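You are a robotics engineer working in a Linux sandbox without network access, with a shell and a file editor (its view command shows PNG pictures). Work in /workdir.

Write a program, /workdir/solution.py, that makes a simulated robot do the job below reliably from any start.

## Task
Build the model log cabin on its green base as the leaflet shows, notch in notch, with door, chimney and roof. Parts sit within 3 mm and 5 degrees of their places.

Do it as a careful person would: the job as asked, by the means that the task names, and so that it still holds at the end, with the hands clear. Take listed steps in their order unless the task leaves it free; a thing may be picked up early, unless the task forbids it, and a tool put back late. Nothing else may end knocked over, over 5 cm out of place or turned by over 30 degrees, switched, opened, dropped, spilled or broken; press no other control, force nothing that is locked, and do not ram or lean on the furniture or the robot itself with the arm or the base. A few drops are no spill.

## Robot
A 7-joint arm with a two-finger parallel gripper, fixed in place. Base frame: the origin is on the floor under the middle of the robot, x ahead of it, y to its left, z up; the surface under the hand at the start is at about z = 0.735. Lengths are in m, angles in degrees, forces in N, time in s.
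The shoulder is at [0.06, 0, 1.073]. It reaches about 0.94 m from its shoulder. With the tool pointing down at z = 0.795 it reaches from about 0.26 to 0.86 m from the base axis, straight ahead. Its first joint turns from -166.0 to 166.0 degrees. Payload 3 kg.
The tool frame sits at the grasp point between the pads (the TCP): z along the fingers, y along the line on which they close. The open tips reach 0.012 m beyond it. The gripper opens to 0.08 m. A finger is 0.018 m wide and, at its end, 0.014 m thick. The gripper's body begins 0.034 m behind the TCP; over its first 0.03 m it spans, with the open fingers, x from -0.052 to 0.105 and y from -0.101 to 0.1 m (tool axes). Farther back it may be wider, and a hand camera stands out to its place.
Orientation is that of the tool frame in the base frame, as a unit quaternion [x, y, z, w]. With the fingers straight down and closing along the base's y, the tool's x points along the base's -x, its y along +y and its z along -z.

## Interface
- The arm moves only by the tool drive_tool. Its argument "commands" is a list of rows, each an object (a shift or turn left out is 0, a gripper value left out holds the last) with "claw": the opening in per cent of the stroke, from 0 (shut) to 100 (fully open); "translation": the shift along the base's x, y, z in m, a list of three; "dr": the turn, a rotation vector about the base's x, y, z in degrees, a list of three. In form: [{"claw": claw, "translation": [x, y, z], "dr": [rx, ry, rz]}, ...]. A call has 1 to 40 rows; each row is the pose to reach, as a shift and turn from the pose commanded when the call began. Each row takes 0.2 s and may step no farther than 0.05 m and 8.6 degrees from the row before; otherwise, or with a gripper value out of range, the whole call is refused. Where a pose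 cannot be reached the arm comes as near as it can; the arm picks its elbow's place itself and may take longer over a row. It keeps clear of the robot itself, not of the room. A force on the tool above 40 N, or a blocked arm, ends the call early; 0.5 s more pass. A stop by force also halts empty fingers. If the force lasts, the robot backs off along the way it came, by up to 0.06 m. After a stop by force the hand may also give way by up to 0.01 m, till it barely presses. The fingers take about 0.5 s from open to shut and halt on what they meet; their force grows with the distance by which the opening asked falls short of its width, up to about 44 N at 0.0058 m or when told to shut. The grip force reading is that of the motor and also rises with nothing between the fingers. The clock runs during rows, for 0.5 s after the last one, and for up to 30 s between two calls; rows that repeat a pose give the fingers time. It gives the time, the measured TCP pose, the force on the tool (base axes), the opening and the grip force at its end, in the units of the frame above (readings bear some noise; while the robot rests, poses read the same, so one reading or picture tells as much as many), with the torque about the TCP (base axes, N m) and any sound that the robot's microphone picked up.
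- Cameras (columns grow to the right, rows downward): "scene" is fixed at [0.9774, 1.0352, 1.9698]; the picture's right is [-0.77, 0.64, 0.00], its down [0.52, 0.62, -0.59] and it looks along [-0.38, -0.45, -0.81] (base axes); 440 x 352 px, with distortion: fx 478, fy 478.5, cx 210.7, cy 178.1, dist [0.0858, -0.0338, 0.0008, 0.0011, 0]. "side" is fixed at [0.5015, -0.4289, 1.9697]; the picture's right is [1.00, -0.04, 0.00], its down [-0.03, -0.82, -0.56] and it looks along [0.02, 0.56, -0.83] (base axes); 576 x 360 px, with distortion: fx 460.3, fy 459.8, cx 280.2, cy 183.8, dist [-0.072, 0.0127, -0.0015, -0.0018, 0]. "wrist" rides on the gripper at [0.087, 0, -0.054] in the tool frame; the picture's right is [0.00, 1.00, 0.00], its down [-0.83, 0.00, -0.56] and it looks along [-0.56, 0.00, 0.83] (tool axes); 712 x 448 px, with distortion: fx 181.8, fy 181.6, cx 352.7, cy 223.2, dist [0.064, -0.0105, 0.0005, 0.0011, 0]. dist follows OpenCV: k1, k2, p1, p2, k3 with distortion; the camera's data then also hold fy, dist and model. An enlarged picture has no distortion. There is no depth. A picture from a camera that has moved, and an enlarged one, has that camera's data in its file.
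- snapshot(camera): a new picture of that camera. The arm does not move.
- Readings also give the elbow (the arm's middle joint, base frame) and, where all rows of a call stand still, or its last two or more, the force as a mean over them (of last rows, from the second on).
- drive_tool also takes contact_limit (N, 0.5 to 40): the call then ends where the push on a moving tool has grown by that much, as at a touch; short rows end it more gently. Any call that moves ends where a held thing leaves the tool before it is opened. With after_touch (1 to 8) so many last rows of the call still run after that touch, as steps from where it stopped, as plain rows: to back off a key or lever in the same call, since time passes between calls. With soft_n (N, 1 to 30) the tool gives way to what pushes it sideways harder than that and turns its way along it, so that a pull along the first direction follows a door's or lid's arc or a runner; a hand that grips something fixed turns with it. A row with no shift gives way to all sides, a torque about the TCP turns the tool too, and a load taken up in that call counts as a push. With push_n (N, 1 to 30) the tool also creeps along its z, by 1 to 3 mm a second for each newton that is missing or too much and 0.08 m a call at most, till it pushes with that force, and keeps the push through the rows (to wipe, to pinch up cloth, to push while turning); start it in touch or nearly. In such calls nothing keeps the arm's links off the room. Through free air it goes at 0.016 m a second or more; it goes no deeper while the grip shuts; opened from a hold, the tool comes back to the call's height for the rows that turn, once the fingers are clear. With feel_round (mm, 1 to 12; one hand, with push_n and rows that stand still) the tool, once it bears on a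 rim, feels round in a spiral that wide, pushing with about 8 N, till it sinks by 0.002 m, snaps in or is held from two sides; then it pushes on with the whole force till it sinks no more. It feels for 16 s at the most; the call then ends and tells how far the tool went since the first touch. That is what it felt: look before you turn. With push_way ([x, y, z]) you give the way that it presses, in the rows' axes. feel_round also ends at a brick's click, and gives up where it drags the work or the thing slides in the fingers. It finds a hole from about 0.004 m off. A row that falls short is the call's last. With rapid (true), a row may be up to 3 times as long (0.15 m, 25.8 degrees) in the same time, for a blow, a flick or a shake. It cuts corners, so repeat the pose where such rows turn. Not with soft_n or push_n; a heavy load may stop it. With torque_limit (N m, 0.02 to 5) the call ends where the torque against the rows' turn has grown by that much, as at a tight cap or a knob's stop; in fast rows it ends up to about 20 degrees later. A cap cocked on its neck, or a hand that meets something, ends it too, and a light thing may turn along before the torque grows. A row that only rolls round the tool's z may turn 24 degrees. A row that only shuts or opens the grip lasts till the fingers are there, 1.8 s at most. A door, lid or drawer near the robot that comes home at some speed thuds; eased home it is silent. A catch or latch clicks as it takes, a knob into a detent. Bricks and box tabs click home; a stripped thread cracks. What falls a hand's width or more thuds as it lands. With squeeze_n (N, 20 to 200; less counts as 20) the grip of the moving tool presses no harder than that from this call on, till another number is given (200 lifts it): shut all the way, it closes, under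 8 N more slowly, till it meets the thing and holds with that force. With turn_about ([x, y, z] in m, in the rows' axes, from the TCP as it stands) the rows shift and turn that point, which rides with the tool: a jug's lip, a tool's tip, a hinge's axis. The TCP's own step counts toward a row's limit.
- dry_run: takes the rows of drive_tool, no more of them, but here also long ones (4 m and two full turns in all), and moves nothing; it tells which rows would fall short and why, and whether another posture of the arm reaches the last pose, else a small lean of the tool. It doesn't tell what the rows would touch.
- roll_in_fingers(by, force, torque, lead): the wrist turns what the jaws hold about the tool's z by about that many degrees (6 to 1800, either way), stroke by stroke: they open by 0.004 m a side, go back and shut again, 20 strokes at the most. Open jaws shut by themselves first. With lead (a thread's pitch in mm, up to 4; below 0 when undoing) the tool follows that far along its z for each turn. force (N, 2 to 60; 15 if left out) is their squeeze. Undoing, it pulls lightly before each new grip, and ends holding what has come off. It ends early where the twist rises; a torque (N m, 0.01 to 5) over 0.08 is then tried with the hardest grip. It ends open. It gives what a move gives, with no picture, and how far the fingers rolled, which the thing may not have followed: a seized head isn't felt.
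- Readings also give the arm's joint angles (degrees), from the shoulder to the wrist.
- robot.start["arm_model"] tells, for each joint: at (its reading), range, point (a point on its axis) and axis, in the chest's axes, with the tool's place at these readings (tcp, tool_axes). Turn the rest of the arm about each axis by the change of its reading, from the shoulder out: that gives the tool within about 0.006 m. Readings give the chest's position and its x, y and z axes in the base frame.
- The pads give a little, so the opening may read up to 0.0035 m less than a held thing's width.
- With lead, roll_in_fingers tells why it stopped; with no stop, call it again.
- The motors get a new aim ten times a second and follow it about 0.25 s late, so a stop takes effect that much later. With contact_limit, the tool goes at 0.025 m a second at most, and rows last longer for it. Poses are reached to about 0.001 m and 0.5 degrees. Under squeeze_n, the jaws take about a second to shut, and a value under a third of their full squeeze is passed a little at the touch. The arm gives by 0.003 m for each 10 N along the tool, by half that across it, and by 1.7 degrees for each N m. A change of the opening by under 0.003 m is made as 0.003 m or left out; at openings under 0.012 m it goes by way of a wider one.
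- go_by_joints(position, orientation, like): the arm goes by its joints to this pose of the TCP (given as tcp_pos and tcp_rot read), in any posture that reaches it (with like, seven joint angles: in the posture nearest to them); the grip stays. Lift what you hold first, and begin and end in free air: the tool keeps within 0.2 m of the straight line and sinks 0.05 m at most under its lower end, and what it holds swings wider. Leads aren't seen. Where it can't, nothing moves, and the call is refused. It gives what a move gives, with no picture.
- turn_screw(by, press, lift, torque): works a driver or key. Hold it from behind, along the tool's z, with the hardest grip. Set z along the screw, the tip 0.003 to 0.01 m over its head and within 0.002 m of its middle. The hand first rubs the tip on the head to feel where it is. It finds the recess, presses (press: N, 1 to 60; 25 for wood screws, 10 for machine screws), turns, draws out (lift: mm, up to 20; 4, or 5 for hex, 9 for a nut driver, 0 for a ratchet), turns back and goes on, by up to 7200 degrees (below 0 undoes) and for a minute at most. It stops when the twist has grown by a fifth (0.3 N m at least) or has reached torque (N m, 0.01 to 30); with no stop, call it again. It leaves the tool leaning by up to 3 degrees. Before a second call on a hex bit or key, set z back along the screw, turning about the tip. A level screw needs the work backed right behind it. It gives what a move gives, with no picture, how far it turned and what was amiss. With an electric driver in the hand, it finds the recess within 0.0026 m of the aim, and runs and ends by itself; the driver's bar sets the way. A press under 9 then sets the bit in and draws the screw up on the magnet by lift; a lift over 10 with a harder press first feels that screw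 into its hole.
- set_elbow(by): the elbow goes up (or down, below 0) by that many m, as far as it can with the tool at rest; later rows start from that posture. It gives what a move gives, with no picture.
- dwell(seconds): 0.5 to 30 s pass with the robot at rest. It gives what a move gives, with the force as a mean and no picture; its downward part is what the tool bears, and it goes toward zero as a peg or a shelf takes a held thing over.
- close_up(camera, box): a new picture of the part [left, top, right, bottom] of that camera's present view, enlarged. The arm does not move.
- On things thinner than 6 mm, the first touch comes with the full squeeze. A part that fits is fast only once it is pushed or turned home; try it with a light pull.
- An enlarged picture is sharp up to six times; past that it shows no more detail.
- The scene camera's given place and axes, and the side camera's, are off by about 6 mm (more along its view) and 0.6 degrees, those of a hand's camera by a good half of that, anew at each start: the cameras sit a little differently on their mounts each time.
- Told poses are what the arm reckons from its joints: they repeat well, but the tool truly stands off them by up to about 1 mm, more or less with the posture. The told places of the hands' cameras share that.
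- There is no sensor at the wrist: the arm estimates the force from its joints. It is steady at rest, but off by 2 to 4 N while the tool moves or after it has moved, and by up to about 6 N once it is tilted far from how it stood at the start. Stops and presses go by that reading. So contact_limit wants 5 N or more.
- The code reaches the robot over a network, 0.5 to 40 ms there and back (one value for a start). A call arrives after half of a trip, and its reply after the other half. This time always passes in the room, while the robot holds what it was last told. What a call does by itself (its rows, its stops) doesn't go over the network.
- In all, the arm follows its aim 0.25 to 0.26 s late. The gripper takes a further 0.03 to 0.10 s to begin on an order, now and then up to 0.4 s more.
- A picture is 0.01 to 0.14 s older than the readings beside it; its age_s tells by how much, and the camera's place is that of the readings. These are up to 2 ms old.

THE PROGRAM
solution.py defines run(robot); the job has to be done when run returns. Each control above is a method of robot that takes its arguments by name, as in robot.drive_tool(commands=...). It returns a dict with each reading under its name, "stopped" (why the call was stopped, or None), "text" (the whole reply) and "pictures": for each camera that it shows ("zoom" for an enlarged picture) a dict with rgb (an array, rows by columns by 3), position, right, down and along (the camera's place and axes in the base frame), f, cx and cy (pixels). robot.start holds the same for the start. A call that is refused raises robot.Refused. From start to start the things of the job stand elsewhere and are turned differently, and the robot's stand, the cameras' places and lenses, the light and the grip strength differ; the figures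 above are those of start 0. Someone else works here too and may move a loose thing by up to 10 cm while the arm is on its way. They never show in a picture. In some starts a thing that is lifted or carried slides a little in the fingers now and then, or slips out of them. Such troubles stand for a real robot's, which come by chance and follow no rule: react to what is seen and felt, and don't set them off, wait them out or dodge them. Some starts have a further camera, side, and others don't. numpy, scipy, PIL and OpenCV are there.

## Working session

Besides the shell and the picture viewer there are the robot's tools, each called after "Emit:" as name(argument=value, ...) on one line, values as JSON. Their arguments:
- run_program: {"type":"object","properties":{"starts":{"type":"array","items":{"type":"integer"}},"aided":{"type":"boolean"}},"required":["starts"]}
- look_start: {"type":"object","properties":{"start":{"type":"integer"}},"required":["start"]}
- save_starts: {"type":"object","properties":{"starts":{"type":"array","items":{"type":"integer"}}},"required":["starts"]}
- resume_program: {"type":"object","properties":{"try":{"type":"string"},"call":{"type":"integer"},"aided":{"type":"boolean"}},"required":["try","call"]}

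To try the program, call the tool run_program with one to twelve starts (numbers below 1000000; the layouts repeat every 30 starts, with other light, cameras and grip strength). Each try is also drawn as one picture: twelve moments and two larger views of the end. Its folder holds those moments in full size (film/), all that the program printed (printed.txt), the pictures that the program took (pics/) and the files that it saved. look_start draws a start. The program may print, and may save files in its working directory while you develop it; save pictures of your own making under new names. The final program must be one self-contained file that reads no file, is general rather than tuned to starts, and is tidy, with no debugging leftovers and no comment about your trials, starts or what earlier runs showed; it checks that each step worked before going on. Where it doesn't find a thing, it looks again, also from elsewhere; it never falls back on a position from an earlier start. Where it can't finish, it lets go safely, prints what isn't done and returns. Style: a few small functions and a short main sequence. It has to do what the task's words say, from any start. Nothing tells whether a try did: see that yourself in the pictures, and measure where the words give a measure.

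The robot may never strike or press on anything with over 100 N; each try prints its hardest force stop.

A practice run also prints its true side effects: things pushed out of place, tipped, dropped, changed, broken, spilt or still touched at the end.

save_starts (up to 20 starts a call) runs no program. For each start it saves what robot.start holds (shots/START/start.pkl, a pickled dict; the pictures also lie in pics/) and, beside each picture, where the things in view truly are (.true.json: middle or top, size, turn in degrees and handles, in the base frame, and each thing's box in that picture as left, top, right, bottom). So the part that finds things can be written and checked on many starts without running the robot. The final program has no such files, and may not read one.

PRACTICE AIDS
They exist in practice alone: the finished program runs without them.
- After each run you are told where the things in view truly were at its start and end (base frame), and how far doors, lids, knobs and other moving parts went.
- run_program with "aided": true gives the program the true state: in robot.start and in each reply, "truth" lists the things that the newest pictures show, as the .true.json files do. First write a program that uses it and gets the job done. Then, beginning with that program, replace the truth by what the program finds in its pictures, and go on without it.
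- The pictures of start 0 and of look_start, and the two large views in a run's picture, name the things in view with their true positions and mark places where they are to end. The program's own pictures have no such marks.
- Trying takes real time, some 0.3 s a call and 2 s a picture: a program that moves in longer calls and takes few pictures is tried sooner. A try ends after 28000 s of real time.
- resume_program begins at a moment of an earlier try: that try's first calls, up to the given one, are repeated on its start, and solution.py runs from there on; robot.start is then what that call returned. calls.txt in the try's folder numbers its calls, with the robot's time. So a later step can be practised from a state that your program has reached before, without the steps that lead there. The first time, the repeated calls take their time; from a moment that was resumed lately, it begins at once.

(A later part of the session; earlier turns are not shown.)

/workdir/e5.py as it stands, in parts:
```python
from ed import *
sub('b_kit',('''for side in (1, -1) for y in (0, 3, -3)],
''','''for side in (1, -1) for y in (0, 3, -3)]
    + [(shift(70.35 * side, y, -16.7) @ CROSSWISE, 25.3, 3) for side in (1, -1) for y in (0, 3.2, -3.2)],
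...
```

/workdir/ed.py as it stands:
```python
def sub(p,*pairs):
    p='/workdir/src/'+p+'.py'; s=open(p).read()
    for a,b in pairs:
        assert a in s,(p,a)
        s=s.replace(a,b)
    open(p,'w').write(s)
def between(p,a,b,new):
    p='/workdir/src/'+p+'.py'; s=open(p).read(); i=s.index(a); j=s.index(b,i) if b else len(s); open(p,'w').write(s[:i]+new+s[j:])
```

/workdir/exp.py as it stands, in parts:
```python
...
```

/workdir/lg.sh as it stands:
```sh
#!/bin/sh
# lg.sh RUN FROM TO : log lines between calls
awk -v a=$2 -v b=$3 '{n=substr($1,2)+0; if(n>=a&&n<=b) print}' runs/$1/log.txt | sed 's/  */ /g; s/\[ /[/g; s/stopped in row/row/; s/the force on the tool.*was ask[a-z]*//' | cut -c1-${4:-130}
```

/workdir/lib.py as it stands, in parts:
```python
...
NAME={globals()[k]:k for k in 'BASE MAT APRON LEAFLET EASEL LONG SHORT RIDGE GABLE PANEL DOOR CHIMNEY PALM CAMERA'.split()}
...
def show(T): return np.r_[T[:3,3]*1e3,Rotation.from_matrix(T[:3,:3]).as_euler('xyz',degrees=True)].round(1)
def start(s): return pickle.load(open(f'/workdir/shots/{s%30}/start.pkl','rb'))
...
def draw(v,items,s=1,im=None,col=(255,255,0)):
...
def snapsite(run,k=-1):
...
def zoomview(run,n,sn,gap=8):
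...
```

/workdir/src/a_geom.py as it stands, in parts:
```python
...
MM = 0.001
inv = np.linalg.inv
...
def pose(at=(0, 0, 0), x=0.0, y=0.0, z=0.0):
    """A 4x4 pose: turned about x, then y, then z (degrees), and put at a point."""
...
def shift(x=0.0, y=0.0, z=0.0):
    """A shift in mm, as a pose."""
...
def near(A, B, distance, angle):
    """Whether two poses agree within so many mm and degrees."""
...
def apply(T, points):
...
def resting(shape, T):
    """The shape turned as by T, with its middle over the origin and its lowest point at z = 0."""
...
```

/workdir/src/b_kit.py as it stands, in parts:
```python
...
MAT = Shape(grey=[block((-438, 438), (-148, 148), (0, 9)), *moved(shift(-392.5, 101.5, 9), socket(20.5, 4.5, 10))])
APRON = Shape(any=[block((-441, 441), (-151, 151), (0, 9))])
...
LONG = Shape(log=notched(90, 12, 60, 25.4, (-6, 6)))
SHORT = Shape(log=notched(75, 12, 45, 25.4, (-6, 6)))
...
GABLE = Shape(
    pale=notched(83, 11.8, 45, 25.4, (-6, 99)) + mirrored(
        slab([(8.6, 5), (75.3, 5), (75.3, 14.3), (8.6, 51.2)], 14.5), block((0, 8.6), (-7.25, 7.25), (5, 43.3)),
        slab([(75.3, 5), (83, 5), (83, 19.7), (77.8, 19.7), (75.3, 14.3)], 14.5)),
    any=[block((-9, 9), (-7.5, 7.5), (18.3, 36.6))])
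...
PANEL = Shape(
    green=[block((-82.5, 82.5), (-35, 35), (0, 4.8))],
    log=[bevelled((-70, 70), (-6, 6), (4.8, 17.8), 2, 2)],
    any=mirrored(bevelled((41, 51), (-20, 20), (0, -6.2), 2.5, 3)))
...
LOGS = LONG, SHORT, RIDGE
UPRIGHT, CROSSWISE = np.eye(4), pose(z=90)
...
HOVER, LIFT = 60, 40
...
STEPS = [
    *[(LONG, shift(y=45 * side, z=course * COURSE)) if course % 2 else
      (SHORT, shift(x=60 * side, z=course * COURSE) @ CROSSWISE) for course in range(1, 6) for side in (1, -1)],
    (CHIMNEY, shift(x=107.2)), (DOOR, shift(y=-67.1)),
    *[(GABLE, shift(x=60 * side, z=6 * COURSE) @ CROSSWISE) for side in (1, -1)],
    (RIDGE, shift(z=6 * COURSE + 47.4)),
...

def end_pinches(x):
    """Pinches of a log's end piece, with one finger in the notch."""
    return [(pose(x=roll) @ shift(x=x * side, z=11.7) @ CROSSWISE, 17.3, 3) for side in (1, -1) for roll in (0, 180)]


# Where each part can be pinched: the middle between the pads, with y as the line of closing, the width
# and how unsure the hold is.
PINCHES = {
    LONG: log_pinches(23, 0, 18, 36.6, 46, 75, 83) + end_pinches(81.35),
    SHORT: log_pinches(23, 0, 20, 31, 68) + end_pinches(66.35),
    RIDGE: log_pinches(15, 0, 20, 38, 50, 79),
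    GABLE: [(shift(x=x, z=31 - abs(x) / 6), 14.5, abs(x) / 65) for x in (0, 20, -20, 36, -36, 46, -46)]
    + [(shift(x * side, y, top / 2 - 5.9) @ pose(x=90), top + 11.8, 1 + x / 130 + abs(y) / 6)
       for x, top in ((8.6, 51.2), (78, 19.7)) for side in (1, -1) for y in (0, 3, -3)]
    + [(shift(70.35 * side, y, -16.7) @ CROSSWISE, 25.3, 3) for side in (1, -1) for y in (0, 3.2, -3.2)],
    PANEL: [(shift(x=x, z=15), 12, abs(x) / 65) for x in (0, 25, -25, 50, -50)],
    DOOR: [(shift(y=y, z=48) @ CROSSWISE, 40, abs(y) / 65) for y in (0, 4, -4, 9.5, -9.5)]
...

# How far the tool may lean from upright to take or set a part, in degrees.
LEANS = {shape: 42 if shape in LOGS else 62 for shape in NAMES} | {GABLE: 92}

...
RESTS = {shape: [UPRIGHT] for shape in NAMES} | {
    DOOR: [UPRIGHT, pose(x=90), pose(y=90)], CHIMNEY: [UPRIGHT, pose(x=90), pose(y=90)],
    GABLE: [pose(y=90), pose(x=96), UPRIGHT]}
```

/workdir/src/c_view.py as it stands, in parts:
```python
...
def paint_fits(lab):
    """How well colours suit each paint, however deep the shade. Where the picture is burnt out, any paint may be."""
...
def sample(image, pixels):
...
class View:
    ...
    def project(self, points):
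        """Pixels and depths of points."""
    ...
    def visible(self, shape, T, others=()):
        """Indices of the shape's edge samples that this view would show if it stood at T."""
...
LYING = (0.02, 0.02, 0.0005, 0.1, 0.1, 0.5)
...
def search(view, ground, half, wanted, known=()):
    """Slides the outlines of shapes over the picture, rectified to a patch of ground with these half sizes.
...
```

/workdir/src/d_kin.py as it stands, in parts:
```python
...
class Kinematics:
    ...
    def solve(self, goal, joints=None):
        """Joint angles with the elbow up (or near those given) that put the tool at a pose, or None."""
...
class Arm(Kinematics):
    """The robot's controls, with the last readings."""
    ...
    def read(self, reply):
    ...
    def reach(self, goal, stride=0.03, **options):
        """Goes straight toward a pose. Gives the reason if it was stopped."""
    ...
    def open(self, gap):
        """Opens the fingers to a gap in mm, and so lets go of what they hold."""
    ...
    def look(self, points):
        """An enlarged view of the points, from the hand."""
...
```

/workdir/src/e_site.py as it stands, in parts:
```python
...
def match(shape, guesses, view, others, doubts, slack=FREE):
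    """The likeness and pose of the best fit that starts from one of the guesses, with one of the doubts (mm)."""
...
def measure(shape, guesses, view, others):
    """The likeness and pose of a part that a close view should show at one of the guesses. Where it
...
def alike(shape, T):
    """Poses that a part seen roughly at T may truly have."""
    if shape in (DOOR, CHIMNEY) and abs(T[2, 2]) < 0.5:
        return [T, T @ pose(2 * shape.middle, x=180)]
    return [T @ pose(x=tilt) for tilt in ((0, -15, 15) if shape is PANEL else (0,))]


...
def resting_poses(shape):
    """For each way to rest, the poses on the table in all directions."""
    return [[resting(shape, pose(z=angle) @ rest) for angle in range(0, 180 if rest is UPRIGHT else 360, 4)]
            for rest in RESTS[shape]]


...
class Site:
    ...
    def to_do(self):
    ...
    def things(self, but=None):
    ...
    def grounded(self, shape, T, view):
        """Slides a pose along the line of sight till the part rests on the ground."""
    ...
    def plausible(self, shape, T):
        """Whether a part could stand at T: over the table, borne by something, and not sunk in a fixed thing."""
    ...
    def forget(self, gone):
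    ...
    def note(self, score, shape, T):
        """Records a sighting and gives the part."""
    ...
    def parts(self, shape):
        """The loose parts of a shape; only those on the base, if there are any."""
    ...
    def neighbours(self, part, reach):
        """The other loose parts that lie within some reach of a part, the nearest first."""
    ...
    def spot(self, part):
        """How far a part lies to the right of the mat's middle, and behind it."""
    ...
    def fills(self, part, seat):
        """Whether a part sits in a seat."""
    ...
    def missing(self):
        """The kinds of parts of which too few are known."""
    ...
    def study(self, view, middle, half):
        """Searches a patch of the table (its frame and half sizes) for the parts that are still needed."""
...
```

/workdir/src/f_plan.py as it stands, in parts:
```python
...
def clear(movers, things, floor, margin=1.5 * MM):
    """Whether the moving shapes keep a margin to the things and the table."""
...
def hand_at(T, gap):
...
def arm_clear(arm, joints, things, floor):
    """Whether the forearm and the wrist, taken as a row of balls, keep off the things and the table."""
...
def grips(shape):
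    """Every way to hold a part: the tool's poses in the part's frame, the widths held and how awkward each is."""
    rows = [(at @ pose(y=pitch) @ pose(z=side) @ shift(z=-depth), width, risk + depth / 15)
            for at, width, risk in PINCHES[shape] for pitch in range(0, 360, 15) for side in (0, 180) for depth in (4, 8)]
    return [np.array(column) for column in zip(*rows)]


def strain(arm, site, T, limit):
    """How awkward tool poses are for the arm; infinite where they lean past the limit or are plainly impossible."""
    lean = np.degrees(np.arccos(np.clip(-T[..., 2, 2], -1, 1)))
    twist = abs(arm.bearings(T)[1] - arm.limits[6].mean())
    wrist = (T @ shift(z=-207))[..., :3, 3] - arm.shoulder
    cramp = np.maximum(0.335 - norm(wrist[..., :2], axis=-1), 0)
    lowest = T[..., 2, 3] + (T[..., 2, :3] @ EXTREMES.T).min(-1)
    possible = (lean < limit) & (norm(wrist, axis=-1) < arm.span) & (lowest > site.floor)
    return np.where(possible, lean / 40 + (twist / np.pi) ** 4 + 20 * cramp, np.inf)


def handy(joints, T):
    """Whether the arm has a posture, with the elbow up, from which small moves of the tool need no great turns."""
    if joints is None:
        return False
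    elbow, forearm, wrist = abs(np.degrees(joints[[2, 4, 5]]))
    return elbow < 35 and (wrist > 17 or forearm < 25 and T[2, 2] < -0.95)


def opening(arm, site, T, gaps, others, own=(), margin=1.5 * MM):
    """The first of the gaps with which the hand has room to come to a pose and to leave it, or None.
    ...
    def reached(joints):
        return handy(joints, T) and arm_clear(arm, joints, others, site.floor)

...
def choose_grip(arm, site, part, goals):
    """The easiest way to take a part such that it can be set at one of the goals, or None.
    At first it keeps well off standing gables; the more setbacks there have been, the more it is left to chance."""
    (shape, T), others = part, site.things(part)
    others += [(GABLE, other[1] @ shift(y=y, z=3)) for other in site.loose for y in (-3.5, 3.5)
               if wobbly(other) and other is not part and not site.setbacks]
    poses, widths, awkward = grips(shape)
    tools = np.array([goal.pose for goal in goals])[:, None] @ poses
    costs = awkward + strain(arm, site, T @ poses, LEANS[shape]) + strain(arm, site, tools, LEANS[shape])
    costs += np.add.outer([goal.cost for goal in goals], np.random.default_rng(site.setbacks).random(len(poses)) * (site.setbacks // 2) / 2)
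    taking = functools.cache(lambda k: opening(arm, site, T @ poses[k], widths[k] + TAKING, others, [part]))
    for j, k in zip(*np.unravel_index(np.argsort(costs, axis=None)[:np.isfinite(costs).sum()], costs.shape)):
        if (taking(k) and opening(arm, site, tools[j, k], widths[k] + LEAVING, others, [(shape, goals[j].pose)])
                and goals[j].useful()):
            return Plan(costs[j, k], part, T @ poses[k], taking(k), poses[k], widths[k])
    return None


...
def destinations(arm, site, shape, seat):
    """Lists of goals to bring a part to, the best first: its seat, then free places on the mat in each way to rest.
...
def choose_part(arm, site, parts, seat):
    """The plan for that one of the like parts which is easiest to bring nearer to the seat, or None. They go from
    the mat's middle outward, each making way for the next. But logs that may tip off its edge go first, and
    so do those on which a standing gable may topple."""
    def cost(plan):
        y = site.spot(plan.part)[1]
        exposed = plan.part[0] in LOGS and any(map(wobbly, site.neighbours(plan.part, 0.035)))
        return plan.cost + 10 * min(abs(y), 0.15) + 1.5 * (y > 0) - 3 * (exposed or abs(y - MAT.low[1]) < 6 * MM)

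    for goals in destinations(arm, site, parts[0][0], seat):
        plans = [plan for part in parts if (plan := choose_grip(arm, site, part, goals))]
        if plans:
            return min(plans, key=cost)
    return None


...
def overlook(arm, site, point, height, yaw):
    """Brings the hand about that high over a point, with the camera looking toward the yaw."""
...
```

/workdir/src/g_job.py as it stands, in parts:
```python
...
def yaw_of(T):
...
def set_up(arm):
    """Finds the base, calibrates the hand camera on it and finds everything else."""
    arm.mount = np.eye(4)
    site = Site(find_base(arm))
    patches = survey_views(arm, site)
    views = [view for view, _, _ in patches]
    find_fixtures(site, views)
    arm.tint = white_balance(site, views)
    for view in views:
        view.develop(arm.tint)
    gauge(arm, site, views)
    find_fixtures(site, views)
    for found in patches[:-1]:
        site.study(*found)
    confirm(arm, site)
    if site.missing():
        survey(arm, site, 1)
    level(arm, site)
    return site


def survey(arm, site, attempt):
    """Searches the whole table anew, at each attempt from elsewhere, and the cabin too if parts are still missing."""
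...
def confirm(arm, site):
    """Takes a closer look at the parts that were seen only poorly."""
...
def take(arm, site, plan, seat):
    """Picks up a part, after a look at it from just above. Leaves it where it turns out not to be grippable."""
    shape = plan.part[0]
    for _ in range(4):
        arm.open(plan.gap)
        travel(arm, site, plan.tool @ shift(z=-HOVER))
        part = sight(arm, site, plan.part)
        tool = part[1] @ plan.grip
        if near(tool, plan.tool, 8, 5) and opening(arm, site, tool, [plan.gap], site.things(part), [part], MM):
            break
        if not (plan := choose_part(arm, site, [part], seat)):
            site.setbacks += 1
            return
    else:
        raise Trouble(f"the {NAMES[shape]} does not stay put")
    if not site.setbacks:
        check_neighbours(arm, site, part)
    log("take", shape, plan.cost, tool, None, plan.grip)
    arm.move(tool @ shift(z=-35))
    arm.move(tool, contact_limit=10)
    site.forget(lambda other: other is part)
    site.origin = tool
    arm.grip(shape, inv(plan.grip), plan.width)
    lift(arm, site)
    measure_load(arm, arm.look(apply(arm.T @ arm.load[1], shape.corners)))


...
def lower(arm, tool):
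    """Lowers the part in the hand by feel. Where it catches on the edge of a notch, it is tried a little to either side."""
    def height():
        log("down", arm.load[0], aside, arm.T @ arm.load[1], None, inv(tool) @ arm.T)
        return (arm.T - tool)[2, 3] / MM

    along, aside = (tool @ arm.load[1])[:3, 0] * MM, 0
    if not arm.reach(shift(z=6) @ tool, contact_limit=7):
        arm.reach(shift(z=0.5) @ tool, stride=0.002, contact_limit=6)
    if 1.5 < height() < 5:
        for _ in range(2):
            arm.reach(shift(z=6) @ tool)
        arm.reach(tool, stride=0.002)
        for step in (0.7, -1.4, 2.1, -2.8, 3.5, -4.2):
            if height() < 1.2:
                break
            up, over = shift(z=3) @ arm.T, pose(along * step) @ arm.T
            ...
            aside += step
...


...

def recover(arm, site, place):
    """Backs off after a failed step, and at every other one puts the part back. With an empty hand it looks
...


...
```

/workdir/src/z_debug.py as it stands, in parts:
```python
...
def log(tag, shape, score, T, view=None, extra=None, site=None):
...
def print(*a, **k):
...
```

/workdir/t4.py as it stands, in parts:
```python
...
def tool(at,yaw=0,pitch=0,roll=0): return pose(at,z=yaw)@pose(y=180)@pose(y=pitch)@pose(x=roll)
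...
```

```bash
cd /workdir && grep "gable\|Trying\|take\|  !" runs/051_start204/log.txt | awk '{n=substr($1,2)+0; if(n<397) print}' | sed 's/  */ /g; s/\[ /[/g' | cut -c1-110; ./lg.sh 051_start217 170 200 130 | grep -v "base\|shows"; python mv.py 051_start217 176 192 | cut -c1-150
```

```text
c26 gable 0.69 [252.5 29.9 -6.1 0.5 0. 0.1]
c26 gable 0.59 [252.4 79.7 -6.1 0.7 -0.1 -0.1]
c34 take long log 0.29 [-227.7 -69.5 -2.6 179.6 0.2 -0. ] [-0. 0. 4. 180. 0. 0.] 
c38 ! drive_tool stopped in row 4: the held thing left the tool; the commanded pose is [-0.3, -0.4, -0.9] 0.02
c38 Trying again: the long log slipped out of the fingers
c51 take long log 0.29 [-227.8 -69.9 -2.1 -178.3 0.2 -0. ] [-0. 0. 4. 180. 0. 0.] 
c72 take long log 0.87 [-264.7 -119.9 -2.5 -179.8 0.1 -0. ] [-36.6 0. 4. 180. 0. 0. ] 
c90 shows gable 0.78 [252.5 29.9 -6.1 0.5 0. 0.1] pic28
c90 take short log 1.71 [184.4 -20.3 1.4 -179.7 0.5 -0.1] [-68. 0. 8. 180. 0. 0.] 
c113 take short log 1.1 [252.4 -72.3 1.2 -168.6 0.1 -0.1] [-0. -1.4 7.9 -170. -0. 0. ] 
c134 take long log 0.37 [-228.1 -169.7 -2.6 -179.3 0.2 -0. ] [-0. 0. 4. 180. 0. 0.] 
c155 take ridge pole 4.61 [-95.8 -177.2 -1.6 -179.6 -0.6 -6.6] [79. 0. 8. 180. 0. 180.] 
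c159 ! drive_tool stopped in row 4: the held thing left the tool; the commanded pose is [0.0, 0.4, -1.0] 0.013
c159 Trying again: the ridge pole slipped out of the fingers
c177 take ridge pole 3.41 [-23.8 -161.5 -2.7 179.6 0.3 -8.1] [-0. -8. 0.7 -95. -0. 0. ] 
c196 take long log 0.31 [-228.2 -19.5 -1.3 179.1 0.2 -0. ] [-0. 0. 4. 180. 0. 0.] 
c216 take short log 0.41 [252.3 -120.3 -2. -179.7 0. -0.1] [-0. 0. 4. 180. 0. 0.] 
c237 take short log 0.34 [251.7 -170.6 -2.2 179.8 -0. -0.1] [-0. 0. 4. 180. 0. 0.] 
c262 take long log 0.29 [-227.9 30.4 -2. 178.9 0.1 -0.1] [-0. 0. 4. 180. 0. 0.] 
c287 take long log 1.3 [-389.7 135.7 -2.8 163.1 -2.9 -33. ] [0. 2.1 7.7 -165. 0. -180. ] 
c309 shows gable 0.77 [252.5 29.9 -6.1 0.5 0. 0.1] pic82
c309 shows gable 0.62 [252.4 79.7 -6.1 0.7 -0.1 -0.1] pic82
c309 take chimney 0.28 [395. 28.1 91.9 -179.9 0.2 -99.3] [-0. -0. 109. 180. 0. 90.] 
c331 take door 0.41 [-379.9 48.4 33.1 -180. 0.1 -90.2] [-0. 4. 52. 180. 0. 90.] 
c352 sight gable 0.21 [250.3 49.8 -5.4 9. 2.2 0.3] pic91
c352 Trying again: the gable is not where it was
c367 sight gable 0.69 [252. 7.1 -6.1 95.9 0.3 0. ] pic95
c367 take gable 5.07 [332.1 2.4 0.8 -173.8 15.2 1.6] [80.1 7.7 3.9 90. 0. -15. ] 
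c372 load gable 0.54 [253.3 7.2 34.7 95.7 0.4 -0.4] [1.2 0.4 -0.6 -0.1 -0.1 0.5] pic96
c378 load gable 0.62 [-244.6 -2.6 90.6 -84.2 -85.4 -125.3] [-0.8 -0.4 -0.6 0.3 4.5 -0.7] pic97
c380 load gable 0.62 [-248.1 -7. 89.8 128.5 -89.6 21.6] [-0.4 -0.1 -0.1 -0. -0. 0.1] pic98
c383 down gable 0 [-247.8 -7.4 65.4 -75.6 -89.9 -134.4] [0.2 -0.3 -0.6 -0. 0.1 -0. ] 
c383 down gable 0 [-247.8 -7.4 65.4 -75.6 -89.9 -134.4] [0.2 -0.3 -0.6 -0. 0.1 -0. ] 
c386 seated gable 0.75 [-247. -6.6 63.2 114.6 -89.8 35. ] [-1.8 -0.8 0.1 -0.3 -0.1 -0.2] pic99
c392 sight gable 0.68 [-246. -5.8 65.3 -163.6 -89.8 -47.2] pic100
c392 take gable 1.93 [-225.8 -17.9 119.2 -179.9 0.2 -30.8] [54. 0. 23.3 0. -90. 0. ] 
c172 down long log 0 [-0.5 -44.1 38.6 0.2 0.1 0.1] [-0.3 -0.7 -1.2 0.2 -0.1 -0.2] 
c172 down long log 0 [-0.5 -44.1 38.6 0.2 0.1 0.1] [-0.3 -0.7 -1.2 0.2 -0.1 -0.2] 
c175 seated long log 0.75 [-0.2 -44.4 36.7 -0.8 -0.1 0.2] [-0.1 0.7 -0.1 -0.7 -0.1 0.3] pic49
c180 sight short log 0.75 [251.5 -70.4 -6.2 1.2 0.1 0. ] pic50
c183 sight short log 0.76 [251.6 -70.3 -6.3 -0.7 0.1 0. ] pic51
c184 take short log 1.08 [251.6 -71.6 1.6 -170.7 0.1 0. ] [-0. -1.4 7.9 -170. -0. 0. ] 
c189 load short log 0.73 [251.8 -70.8 33.4 -0.2 0.1 -0.4] [-0.1 -0.1 -0.7 0.4 0.2 0.3] pic53
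c191 Trying again: the arm does not keep to its way
c196 load short log 0.69 [60.8 -0.2 73.4 0.9 0.1 -89.9] [0.2 -0.2 0.4 0.7 0.1 0. ] pic54
c199 down short log 0 [60. 0.1 49.9 0.5 -0.2 -89.9] [-0.5 -0.4 -0.4 0.5 0.2 -0.2] 
c199 down short log 0 [60. 0.1 49.9 0.5 -0.2 -89.9] [-0.5 -0.4 -0.4 0.5 0.2 -0.2] 
c176 drive 283.5 [-1, -44, 102] [179, 0, 0] [56, 13, 2, 136, 0, 32, -77] [-2.3, 1.3, 1.6] 0.0295
c177 go_by 284.9 [124, -45, 101] [-175, 3, 1] [42, 10, 2, 143, 9, 21, -100] [1.1, 0.3, 0.9] 0.0295
c178 go_by 287.0 [252, -85, 102] [-168, 0, 0] [28, 8, 1, 150, 18, 11, -122] [1.0, 1.2, 1.0] 0.0295
c179 drive 288.9 [253, -84, 61] [-168, 0, 0] [25, 15, 6, 149, 23, 4, -127] [-1.4, 1.2, 1.5] 0.0295
c181 drive 290.5 [253, -84, 61] [-168, 0, 0] [25, 15, 6, 149, 23, 4, -127] [-1.5, 1.5, 1.5] 0.0326
c182 drive 291.4 [252, -84, 61] [-169, 0, 0] [28, 15, 2, 148, 20, 6, -124] [-0.4, 1.0, 1.3] 0.0326
c185 drive 292.8 [251, -77, 36] [-170, 0, 0] [29, 20, 2, 146, 19, 5, -123] [-0.3, 0.4, 0.7] 0.0326
c186 drive 294.9 [252, -72, 2] [-171, 0, 0] [26, 27, 5, 143, 19, 2, -124] [0.6, 0.4, 2.5] 0.0326
c187 drive 296.1 [252, -72, 2] [-171, 0, 0] [26, 27, 5, 143, 19, 2, -124] [0.3, 1.0, 1.5] 0.0229
c188 drive 297.6 [252, -72, 41] [-171, 0, 0] [28, 20, 2, 145, 17, 7, -122] [-0.2, 0.0, 0.3] 0.0229
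c190 drive 303.3 [252, -72, 42] [-171, 0, -89] [73, 26, -38, 141, 21, 18, -27] [0.9, 0.4, 1.8] 0.0229
c191 drive 304.5 [252, -72, 80] [-171, 0, -89] [80, 20, -46, 142, 14, 22, -23] [-0.1, 1.7, 0.9] 0.0229
c192 drive 305.7 [252, -72, 80] [-171, 0, -89] [80, 20, -46, 142, 14, 22, -23] [0.1, 1.5, 1.0] 0.0229
```

```bash
cd /workdir && python mv.py 051_start204 308 352 | cut -c1-50,80-130 | sed 's/, /,/g'; python ov.py 051_start204 83 84 85 86 88 89 90 91 92 raw
```

```text
c310 drive 482.6 [395,28,127] [-180,0,-99] [-30.8,-0.1,0.0] 0.0458
c311 drive 484.7 [395,29,92] [-180,0,-99] [-36.4,-1.9,-1.6] 0.0458
c312 drive 485.7 [395,28,92] [-180,0,-99] [-36.5,-0.3,-2.9] 0.03
c313 drive 487.2 [395,29,132] [-180,0,-99] [-30.1,-0.8,-2.7] 0.03
c315 drive 488.5 [395,29,173] [-180,0,-99] [-3-0.5,-1.8,-1.7] 0.03
c316 drive 492.1 [243,37,179] [180,0,-94] [-27.0,-1.5,-3.4] 0.03
c317 drive 495.4 [107,0,173] [180,0,-90] [-19,6,-0.7,-3.0] 0.03
c318 drive 496.6 [106,-1,134] [-180,0,-90] [-1.2,-0.7,-1.7] 0.03
c320 drive 498.5 [108,0,135] [180,0,-90] [-19,,0.8,-1.8] 0.03
c321 drive 500.0 [107,0,115] [180,0,-90] [-19,,0.2,-2.0] 0.03
c322 drive 501.3 [107,0,110] [-180,0,-90] [-193,-0.3,1.3] 0.03
c323 drive 502.3 [107,0,109] [-180,0,-90] [-192,-0.9,-0.8] 0.0499
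c324 drive 503.6 [107,-1,168] [-180,0,-90] [-1.7,1.2,-2.7] 0.0499
c326 drive 505.1 [107,-1,169] [-180,0,-90] [-1.7,1.4,-2.3] 0.0559
c327 go_by 506.9 [-116,87,176] [179,0,-91] [10.0,-1.2,-1.9] 0.0559
c328 go_by 509.2 [-380,48,169] [-179,0,-92] [30.1,-1.7,-1.2] 0.0559
c329 drive 511.3 [-381,48,95] [-179,0,-92] [38.3,-0.5,-2.2] 0.0559
c332 drive 512.5 [-380,49,68] [180,0,-90] [37,,-1.4,-1.5] 0.0559
c333 drive 514.6 [-380,48,33] [-180,0,-90] [38.1,-0.4,-2.1] 0.0559
c334 drive 515.6 [-380,48,33] [-180,0,-90] [38.1,-0.5,-2.0] 0.0401
c335 drive 517.1 [-380,48,73] [-180,0,-90] [38.1,-1.3,-2.3] 0.0401
c337 drive 518.7 [-380,47,147] [-180,0,-90] [32.1,-1.6,0.2] 0.0401
c338 drive 523.5 [-166,34,159] [-180,0,-90] [20.2,-0.1,-2.1] 0.0401
c339 drive 528.0 [0,-71,146] [180,-1,-90] [14,.1,1.1,-2.9] 0.0401
c340 drive 529.3 [1,-71,76] [-179,-1,-90] [15,-0.8,-0.5] 0.0401
c342 drive 531.1 [0,-70,75] [-180,-2,-90] [15,,-0.1,-0.7] 0.0401
c343 drive 532.6 [0,-71,57] [180,-1,-90] [14,0.7,-1.6] 0.0401
c344 drive 533.9 [0,-71,52] [-180,-1,-90] [14,-1.0,-1.3] 0.0401
c345 drive 534.9 [0,-71,52] [-180,-1,-90] [14,-0.8,-1.2] 0.06
c346 drive 536.2 [-1,-70,112] [-180,-1,-90] [1-0.9,-0.8,-1.2] 0.06
c348 drive 537.9 [-1,-70,112] [-180,-1,-90] [1-0.8,-0.7,-1.1] 0.031
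c349 drive 539.1 [0,-70,151] [-180,-1,-90] [141.9,1.2,-2.7] 0.031
c350 go_by 542.6 [217,29,152] [-180,0,0] [-20,.5,0.7,-1.1] 0.031
c351 drive 544.0 [217,29,82] [-180,0,0] [-21,9,0.3,-1.0] 0.031
```

View /workdir/tmp/ov.png

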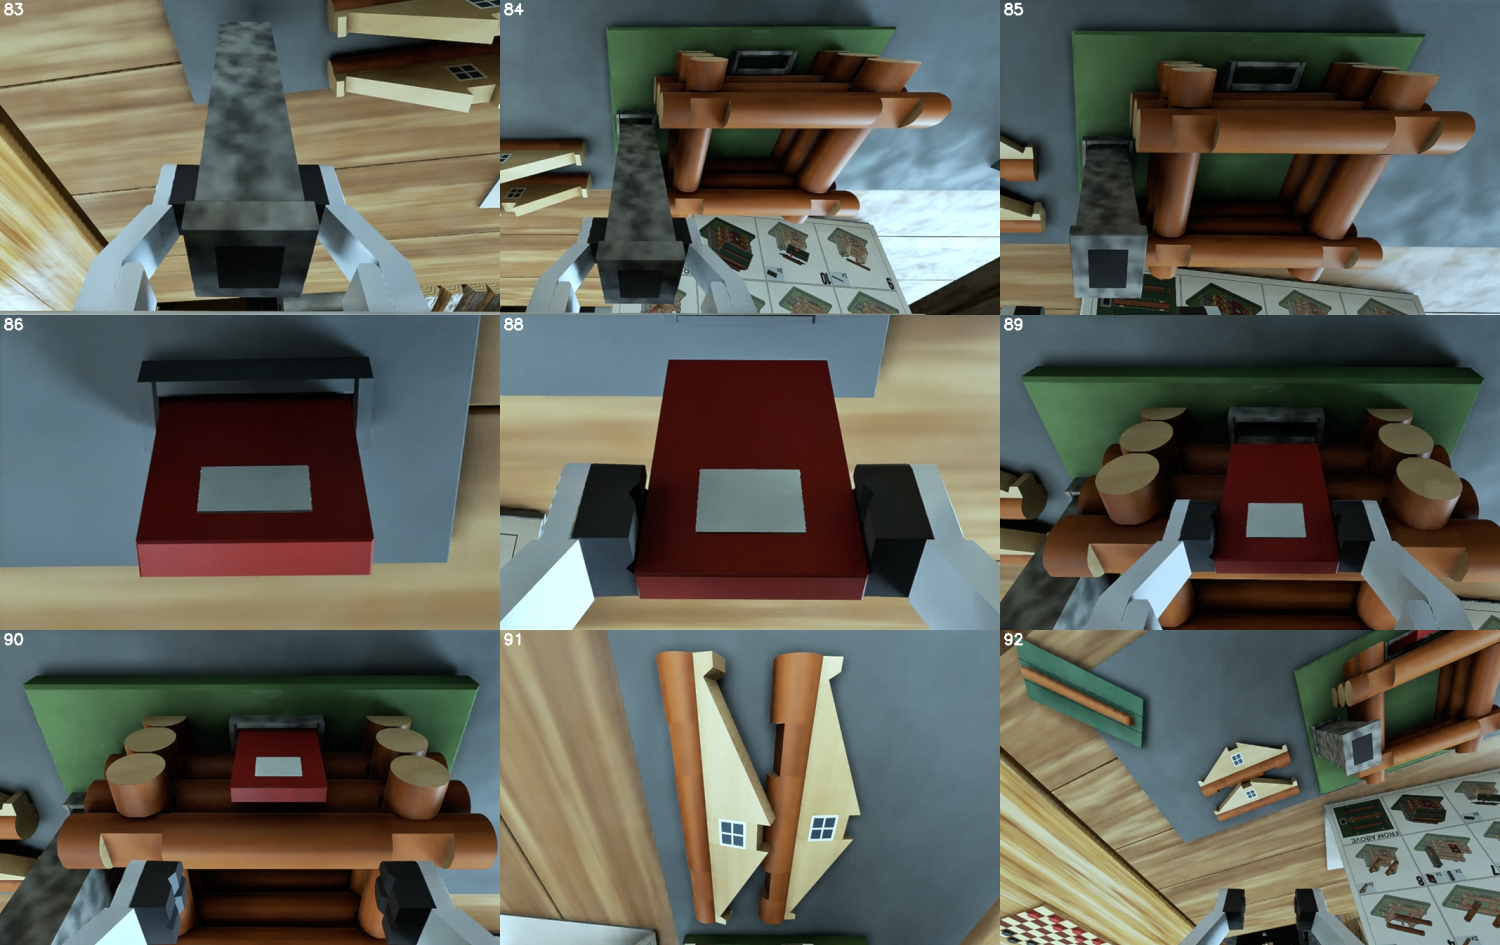

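```bash
cd /workdir && python - <<'EOF'
from ed import *
between('b_kit','def end_pinches(x):','# Where each part can be pinched','''def notch_grips(x, width, *rolls):
    """Tool poses that pinch the end piece of a log at any lean, with a corner of one finger in the notch."""
    return [(pose(x=roll) @ shift(x * side, 0, 7.7) @ pose(z=way) @ shift(x=9 - lean / rate) @ pose(y=180 + lean) @ shift(9, 0, -12),
             width, 3.5 + (rate - 6) / 10)
            for roll, side, way, lean, rate in itertools.product(rolls, (1, -1), (90, -90), range(0, 91, 5), (6, 9))]


''')
sub('b_kit',(" + end_pinches(81.35)",""),(" + end_pinches(66.35)",""),
("""for y in (0, 3, -3)]
    + [(shift(70.35 * side, y, -16.7) @ CROSSWISE, 25.3, 3) for side in (1, -1) for y in (0, 3.2, -3.2)],
""","""for y in (0, 3, -3)],
"""),
("""
# How far the tool may lean""","""NOTCH_GRIPS = {LONG: notch_grips(81.35, 17.3, 0, 180), SHORT: notch_grips(66.35, 17.3, 0, 180), GABLE: notch_grips(70.35, 25.3, 180)}

# How far the tool may lean"""))
between('f_plan','    rows = [(at @ pose(y=pitch) @ pose(z=side)','def strain','''    ways = [(pose(y=pitch) @ shift(z=-depth), depth / 15) for pitch in range(0, 360, 15) for depth in (4, 8)]
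    rows = [(at @ way, width, risk + cost) for at, width, risk in PINCHES[shape] for way, cost in ways]
    poses, widths, awkward = (np.array(column) for column in zip(*rows, *NOTCH_GRIPS.get(shape, ())))
    return np.vstack([poses, poses @ pose(z=180)]), np.tile(widths, 2), np.tile(awkward, 2)


''')
between('f_plan','    def cost(plan):\n        y = site.spot','    for goals in destinations(arm, site, parts[0][0], seat):','''    def cost(plan):
        (shape, T), y = plan.part, site.spot(plan.part)[1]
        tipping = abs(T[2, 0]) > 0.03 or abs(y - MAT.low[1]) < 6 * MM
        urgent = shape in LOGS and (tipping or any(map(wobbly, site.neighbours(plan.part, 0.035))))
        return plan.cost + 10 * min(abs(y), 0.15) + 1.5 * (y > 0) - 5 * urgent

''')
sub('g_job',("""        tool = part[1] @ plan.grip
        if near(""","""        tool = part[1] @ plan.grip
        if seat is not None and site.fills(part, seat):
            return
        if near("""),
("Leaves it where it turns out not to be grippable.","Leaves it where it turns out to be seated or not grippable."),
("    if not arm.reach(shift(z=6) @ tool, contact_limit=7):","    if not all(arm.reach(shift(z=6) @ tool, contact_limit=7) for _ in range(2)):"),
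('''def recover(arm, site, place):''','''def check_seat(arm, site):
    """Looks closely whether a missing part lies in the seat that is to be filled next."""
    shape, seat = STEPS[site.to_do[0]]
    if shape in site.missing():
        T = site.base @ seat
        overlook(arm, site, apply(T, shape.middle), 0.075, yaw_of(T))
        score, T = measure(shape, [T], arm.look(apply(T, shape.corners)), site.fixed)
        log("seat", shape, score, T)
        if score > 0.4 and site.plausible(shape, T):
            site.note(score + 0.3, shape, T)


def recover(arm, site, place):'''),
("""        confirm(arm, site)
        if site.missing():
            survey(arm, site, site.setbacks)""","""        confirm(arm, site)
        check_seat(arm, site)
        if site.missing():
            survey(arm, site, site.setbacks)"""))
EOF
cat > t81.py <<'EOF'
exec(open('lib.py').read())
class R: pass
r=R(); r.start=start(0); arm=Arm(r)
S,sn=snapsite('051_start210',9); B=S.base; S.forget(lambda p:p[0] is LONG)
for roll in (0,30,60,90,120,150):
    S.forget(lambda p:p[0] is LONG); part=S.note(1,LONG,pose((.403,.824,S.floor+.012),z=-24)@pose(x=roll)); t0=time.time()
    plan=choose_part(arm,S,[part],STEPS[9][1])
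    print(roll,plan and (plan.width,round(plan.cost,1),show(plan.grip),round(np.degrees(np.arccos(-plan.tool[2,2])))),'%.0fs'%(time.time()-t0),flush=True)
EOF
export OMP_NUM_THREADS=1 OPENBLAS_NUM_THREADS=1; (python t81.py > tmp/a.txt 2>&1 & python t77b.py 0 1 9 12 14 16 > tmp/b.txt 2>&1; wait); cat tmp/a.txt tmp/b.txt
```

```text
0 None 10s
30 None 8s
60 None 9s
90 None 9s
120 None 8s
150 None 8s
0 [531. 428.] [-74.2 157.3  -7.2] ['w25c6.6', 'w25c6.6', 'w25c6.6', 'w25c6.5'] 5s
1 [531. 358.] [-66.7 146.5   3.2] ['w25c6.3', 'w25c6.5', 'w25c6.5', 'w25c6.5'] 24s
9 [495. 464.] [ -1.1 144.2  -0.5] ['w25c6.4', 'w25c6.5', 'leaf', 'leaf'] 78s
12 [531. 499.] [ -5.2 165.3   2.6] ['NO', 'NO', 'NO', 'w25c6.8'] 21s
14 [531. 358.] [-71.7 125.8  -1.5] ['w25c6.4', 'w25c6.5', 'w25c6.5', 'w25c6.3'] 6s
16 [678. -74.] [-90.9 152.6   5. ] ['w25c6.5', 'w25c6.5', 'w25c6.5', 'w25c6.5'] 5s
```

```bash
cd /workdir && cat > t82.py <<'EOF'
exec(open('lib.py').read())
class R: pass
r=R(); r.start=start(0); arm=Arm(r)
S,sn=snapsite('051_start210',9); B=S.base; S.forget(lambda p:p[0] is LONG)
print(show(inv(B)@S.fixtures[1][1]))
def why(T,g,part,o):
    if not np.isfinite(strain(arm,S,T,92)): return 'span'
    if not clear(hand_at(T,g),[],S.floor): return 'floor'
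    w=[NAME[x[0]] for x in [part,*o,(APRON,S.mat)] if not clear(hand_at(T,g),[x],-9)]
    if w: return w[0]
    q=arm.solve(T)
    if q is None: return 'ik'
    if not handy(q,T): return 'handy'
    if not arm_clear(arm,q,o,S.floor): return 'arm:'+','.join(NAME[x[0]] for x in o if not arm_clear(arm,q,[x],-9))
    for nm,away in (('hover',T@shift(z=-HOVER)),('lift',shift(z=LIFT)@T)):
        q2=arm.solve(away,q)
        if q2 is None: return nm+'-ik'
        if not handy(q2,T): return nm+'-handy'
        if not arm_clear(arm,q2,o,S.floor): return nm+'-arm'
    return 'ok' if opening(arm,S,T,[g],o,[part]) else 'other'
poses,widths,awk=grips(LONG)
for roll in (0,90):
    S.forget(lambda p:p[0] is LONG); part=S.note(1,LONG,pose((.403,.824,S.floor+.012),z=-24)@pose(x=roll))
    res=collections.defaultdict(collections.Counter)
    for j in np.flatnonzero(widths<20):
        T=part[1]@poses[j]; l=np.degrees(np.arccos(-T[2,2]))
        if l<66 and poses[j][0,3]<0: res[int(round(l/5)*5)][why(T,widths[j]+7,part,S.things(part))]+=1
    print(roll,{k:{a:b for a,b in res[k].items() if a!='span'} for k in sorted(res)})
EOF
python t82.py
```

```text
[-75.3 156.5 -26.8  -0.    0.   -6.9]
0 {5: {}, 10: {}, 15: {}, 20: {}, 25: {}, 30: {'ik': 2, 'MAT': 2}, 35: {'ik': 2, 'MAT': 2}, 40: {'ik': 2}, 45: {'ik': 1, 'handy': 1}, 50: {'ik': 1, 'handy': 1}, 55: {'ik': 1, 'handy': 1}, 60: {'MAT': 2}, 65: {'floor': 2}}
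90 {5: {}, 10: {}, 15: {}, 20: {}, 25: {'MAT': 2, 'ik': 2}, 30: {'floor': 1, 'ik': 2}, 35: {'hover-handy': 2}, 40: {'floor': 1, 'handy': 1}, 45: {'floor': 1, 'MAT': 1}, 50: {'floor': 2}, 55: {'floor': 2}, 60: {'floor': 2}, 65: {'floor': 2}}
```

```bash
cd /workdir && python - <<'EOF'
from ed import *
sub('f_plan',('''def handy(joints, T):
    """Whether the arm has a posture, with the elbow up, from which small moves of the tool need no great turns."""''',
'''def handy(joints, T, bend=17):
    """Whether the arm has a posture with the elbow up and the wrist so bent that small moves need no great turns."""'''),
("(wrist > 17 or forearm","(wrist > bend or forearm"),
("return handy(joints, T) and arm_clear(arm, joints, others, site.floor)","return handy(joints, T, 5 if site.setbacks > 2 else 17) and arm_clear(arm, joints, others, site.floor)"),
("""    costs = awkward + strain(arm, site, T @ poses, LEANS[shape]) + strain(arm, site, tools, LEANS[shape])
""","""    limit = LEANS[shape] + 15 * (site.setbacks > 2)
    costs = awkward + strain(arm, site, T @ poses, limit) + strain(arm, site, tools, limit)
"""))
EOF
sed -i 's/^for roll in/S.setbacks=3\nfor roll in/' t81.py; python t81.py; cat mkres.py
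```

```text
0 None 10s
30 (np.float64(17.3), np.float64(5.5), array([ -81.4,   -0.6,   21.1, -180. ,  -10. ,   90. ]), 40) 0s
60 (np.float64(17.3), np.float64(5.8), array([-81.4,   1.7,  22.4, 180. ,  25. ,  90. ]), 35) 0s
90 (np.float64(17.3), np.float64(5.7), array([ -81.4,    4.5,   22. , -180. ,   55. ,   90. ]), 35) 0s
120 None 8s
150 None 10s
# mkres.py RUN CALLS [exp.py]: solution.py that resumes at the snapshot taken at that call; no CALLS lists them
import sys,pickle,glob,base64
run=sys.argv[1]; snaps=pickle.load(open(f'runs/{run}/snaps.pkl','rb'))
if len(sys.argv)==2: print([(s['calls'],s['built']) for s in snaps if s['what']=='make room']); sys.exit()
snap=[s for s in snaps if s['calls']<=int(sys.argv[2])][-1]
src=''.join(open(f).read() for f in sorted(glob.glob('src/*.py')))
src+=f'\n\nimport base64\n_SNAP=_pickle.loads(base64.b64decode({base64.b64encode(pickle.dumps(snap))!r}))\n'
src+=open(sys.argv[3]).read() if len(sys.argv)>3 else '''
def run(robot):
    arm, site = _restore(_Robot(robot), _SNAP)
    try:
        build(arm, site)
    except Trouble as e:
        print('Not done', e)
    withdraw(arm, site)
'''
open('solution.py','w').write(src); print(snap['calls'],snap['built'])
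```

```bash
cd /workdir && python mkres.py 051_start210 && python mkres.py 051_start210 316
```

```text
[(84, 0), (105, 1), (125, 2), (146, 3), (168, 4), (188, 5), (228, 6), (271, 7), (294, 8), (315, 9)]
315 9
```

Emit:
resume_program(try="051_start210", call=315, aided=true)

```text
start 210: the program ran to its end; ended at 1899 s after 487 calls; force stops 0; side effects: none; picture: runs/052_start210/film.png
truly, at the start (base frame, m): model cabin base middle [0.541, 0.418, 0.759], turned -45.0 degrees; long toy log middle [0.25, 0.469, 0.756], turned -45.0 degrees; long toy log middle [0.285, 0.504, 0.756], turned -45.0 degrees; short toy log middle [0.589, 0.13, 0.756], turned -45.0 degrees; short toy log middle [0.624, 0.165, 0.756], turned -45.0 degrees; long toy log middle [0.32, 0.54, 0.756], turned -45.0 degrees; long toy log middle [0.356, 0.575, 0.756], turned -45.0 degrees; short toy log middle [0.66, 0.2, 0.756], turned -45.0 degrees; short toy log middle [0.695, 0.236, 0.756], turned -45.0 degrees; long toy log middle [0.391, 0.61, 0.756], turned -45.0 degrees; long toy log middle [0.348, 0.802, 0.752], turned -80.0 degrees; toy gable middle [0.73, 0.271, 0.775], turned -45.0 degrees; toy roof panel middle [0.177, 0.723, 0.752], turned 125.0 degrees; toy gable middle [0.766, 0.306, 0.775], turned -45.0 degrees; toy roof panel middle [0.725, 0.05, 0.756], turned -128.0 degrees; toy ridge pole middle [0.426, 0.306, 0.752], turned -45.0 degrees
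truly, at the end (base frame, m): model cabin base middle [0.541, 0.418, 0.759], turned -45.0 degrees; long toy log middle [0.563, 0.46, 0.799], turned -45.0 degrees; long toy log middle [0.499, 0.396, 0.774], turned -45.0 degrees; short toy log middle [0.489, 0.471, 0.811], turned -135.0 degrees; short toy log middle [0.489, 0.471, 0.787], turned -135.0 degrees; long toy log middle [0.563, 0.46, 0.774], turned -45.0 degrees; long toy log middle [0.499, 0.396, 0.799], turned -45.0 degrees; short toy log middle [0.573, 0.386, 0.811], turned -135.0 degrees; short toy log middle [0.574, 0.386, 0.787], turned -135.0 degrees; long toy log middle [0.563, 0.461, 0.823], turned -45.0 degrees; long toy log middle [0.403, 0.824, 0.747], turned -24.0 degrees; toy gable middle [0.73, 0.271, 0.775], turned -45.0 degrees; toy roof panel middle [0.177, 0.723, 0.752], turned 125.0 degrees; toy gable middle [0.766, 0.306, 0.775], turned -45.0 degrees; toy roof panel middle [0.725, 0.05, 0.756], turned -128.0 degrees; toy ridge pole middle [0.293, 0.538, 0.752], turned -45.0 degrees
Trying again: the long log is not where it was
Trying again: no long log can be gripped
Trying again: no long log can be gripped
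Trying again: no long log can be gripped
Trying again: no long log can be gripped
Trying again: no long log can be gripped
Trying again: no long log can be gripped
Trying again: no long log can be gripped
Trying again: no long log can be gripped
Trying again: no long log can be gripped
Trying again: no long log can be gripped
Trying again: no long log can be gripped
Trying again: no long log can be gripped
Not done the long log could not be seated, so the steps from there on are left
```

```bash
cd /workdir && head -30 runs/052_start210/log.txt | sed 's/  */ /g; s/\[ /[/g' | cut -c1-100 | grep -v shows | head; python - <<'EOF'
exec(open('lib.py').read())
S,sn=snapsite('051_start210',9)
Z=sorted(glob.glob('runs/052_start210/pics/*zoom.png'),key=lambda p:(len(p),p)); print(len(Z),Z[:3])
S.forget(lambda p:p[0] is LONG)
for n in (1,2,3):
    v=zoomview('052_start210',n,sn,40); mid=pose((.39,.82,S.floor),z=-45)
    S.study(v,mid,(150,150)); print(n,[(round(sc,2),show(p[1])) for sc,p in S.sightings if p[0] is LONG and sc>.2]); S.forget(lambda p:p[0] is LONG)
    T=pose((.403,.824,S.floor+.012),z=-24); sc,T=measure(LONG,[T],v,S.fixed); print('  measure',round(sc,2),show(T))
EOF
```

```text
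c320 sight long log 0.06 [-399.7 140. -19.1 0.6 1.6 145. ] pic0
c320 Trying again: the long log is not where it was
c329 seat long log 0.75 [-0.1 -45.7 36.7 -24.8 -0.1 -0.1] 
c371 base 0.5 [0.1 -0.4 0.7 0. -0. 0. ] [0.1 -0.4 0.7 0. -0. 0. ] pic17
c376 sight door 0.82 [-380.1 50.6 -18.4 0.3 0. 0.2] pic18
c376 take door 0.95 [-380.1 50.4 33.6 180. 0.3 -89.8] [-0. -0. 52. 180. 0. -90.] 
c381 load door 0.78 [-379.5 51.3 22.4 1.7 0.1 0.2] [0.1 0.1 -1. 0.2 -1.2 0.2] pic19
c387 load door 0.79 [244.4 -75.4 6.2 0.2 0. 0.2] [-0.1 -0.4 0.3 -0. -0.1 0.1] pic20
c390 down door 0 [243.5 -75.3 -17.6 -0.3 -0. -0.2] [-0.1 0.2 -0.4 -0. 0.3 0.4] 
c390 down door 0 [243.5 -75.3 -17.6 -0.3 -0. -0.2] [-0.1 0.2 -0.4 -0. 0.3 0.4] 
154 ['runs/052_start210/pics/351_zoom.png', 'runs/052_start210/pics/356_zoom.png', 'runs/052_start210/pics/361_zoom.png']
1 []
  measure 0.6 [403.8 823.4 748.  -83.5   0.1 -24. ]
2 [(np.float64(0.23), array([401.5, 821.1, 756.9,  -4.7,  10.3,  -8.6])), (np.float64(0.21), array([208.2, 809.6, 772.6,  11.3,  13.9, -42. ])), (np.float64(0.28), array([417. , 805.6, 763.1,  12.1,  11.1, -15.2])), (np.float64(0.2), array([248.6, 764.8, 748.8,  -7.1,  -0.8,  44.2]))]
  measure 0.34 [405.  825.3 746.   76.6  -0.5 -24.2]
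3 []
  measure 0.0 [403.  824.  747.9   0.    0.  -24. ]
```

```bash
cd /workdir && python - <<'EOF'
exec(open('lib.py').read())
S,sn=snapsite('051_start210',9); S.forget(lambda p:p[0] is LONG)
v=zoomview('052_start210',1,sn,40); mid=pose((.348,.802,S.floor),z=-45)
for roll in (0,90):
  P=[resting(LONG,pose(z=a)@pose(x=roll)) for a in range(0,180,4)]
  for sc,sh,T in search(v,mid@shift(z=5),np.array((150,150))*MM,[(LONG,P,4)]):
    s2,T2=match(LONG,[S.grounded(LONG,T,v)],v,S.fixtures,[4],LYING)
    print(roll,round(sc,2),show(T)[[0,1,5]],round(s2,2),show(T2),S.plausible(LONG,T2))
sc,T=measure(LONG,[pose((.403,.824,S.floor+.012),z=-24)],v,S.fixed); print(sc,S.plausible(LONG,T))
im=draw(v,[(LONG,T)]); cv2.imwrite('tmp/f.png',im)
i=v.visible(LONG,T); ins=(LONG.inner-LONG.point)[i]; lab=sample(v.lab,v.project(apply(T,LONG.point[i]+ins))[0][None])[0]; print(np.median(lab,0),paint_fits(lab)[0].mean())
EOF
```

```text
0 0.13 [385.1 832.1 -17. ] 0.11 [393.8 838.5 747.1   2.6   6.7   1.4] True
0 0.12 [392.2 803.8 -25. ] 0.22 [402.4 820.1 747.7   3.8  -1.9 -25.8] True
0 0.08 [371.  885.1  87. ] 0.13 [371.7 902.4 748.2  -4.1  -2.5  86. ] True
0 0.08 [257.8 821.4 -17. ] 0.07 [248.3 823.  751.2  -6.4  -2.2 -19.1] True
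90 0.25 [395.7 825.  -21. ] 0.56 [403.9 823.6 747.6  94.7   0.2 -23.8] True
90 0.24 [379.8 809.1 -37. ] 0.11 [382.3 816.6 748.1  86.7   2.6 -36.9] True
90 0.16 [240.2 789.6 131. ] 0.12 [246.9 782.9 756.8  91.3   3.  134.3] True
90 0.11 [236.6 828.5 -45. ] 0.1 [249.4 809.8 757.4  93.6  -7.8 -47.7] True
0.5982646280010565 True
[46.50416  23.801865 33.19534   0.      ] 0.9294239
```

View /workdir/tmp/f.png

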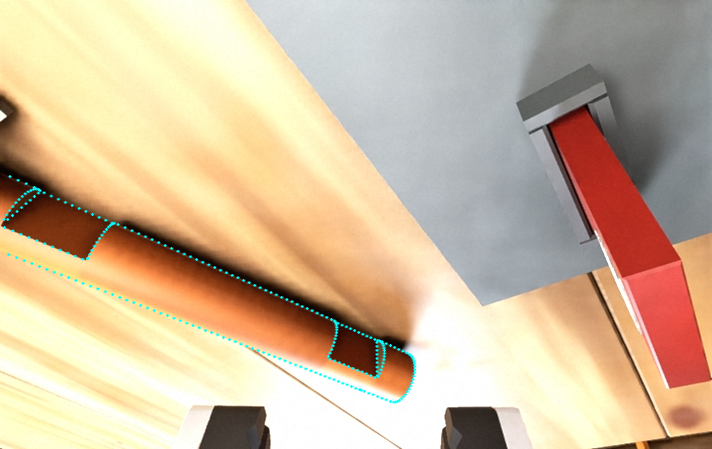

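```bash
cd /workdir && cat bench.sh; cp tmp/bench_a.txt tmp/bench_a0.txt 2>/dev/null; ls tmp | grep -i bench; python - <<'EOF'
from ed import *
sub('e_site',("    return [T @ pose(x=tilt) for tilt in ((0, -15, 15) if shape is PANEL else (0,))]",
"    return [T @ pose(x=tilt) for tilt in ((0, -15, 15) if shape is PANEL else (0, -30, 30) if shape in LOGS else (0,))]"),
("""    return [[resting(shape, pose(z=angle) @ rest) for angle in range(0, 180 if rest is UPRIGHT else 360, 4)]
            for rest in RESTS[shape]]""","""    return [[resting(shape, pose(z=angle) @ rest) for angle in range(0, 180 if rest is UPRIGHT or shape in LOGS else 360, 4)]
            for rest in RESTS[shape] + [pose(x=90)] * (shape in LOGS)]"""))
EOF
cat $(grep -o "t[0-9]*\.py" bench.sh | head -1)
```

```text
export OMP_NUM_THREADS=1 OPENBLAS_NUM_THREADS=1; python bench.py a 0 "$@" > tmp/b0.txt 2>&1 &  python bench.py a 1 "$@" > tmp/b1.txt 2>&1; wait; cat tmp/b0.txt tmp/b1.txt | tr -d "'(),"| cut -c1-190
```

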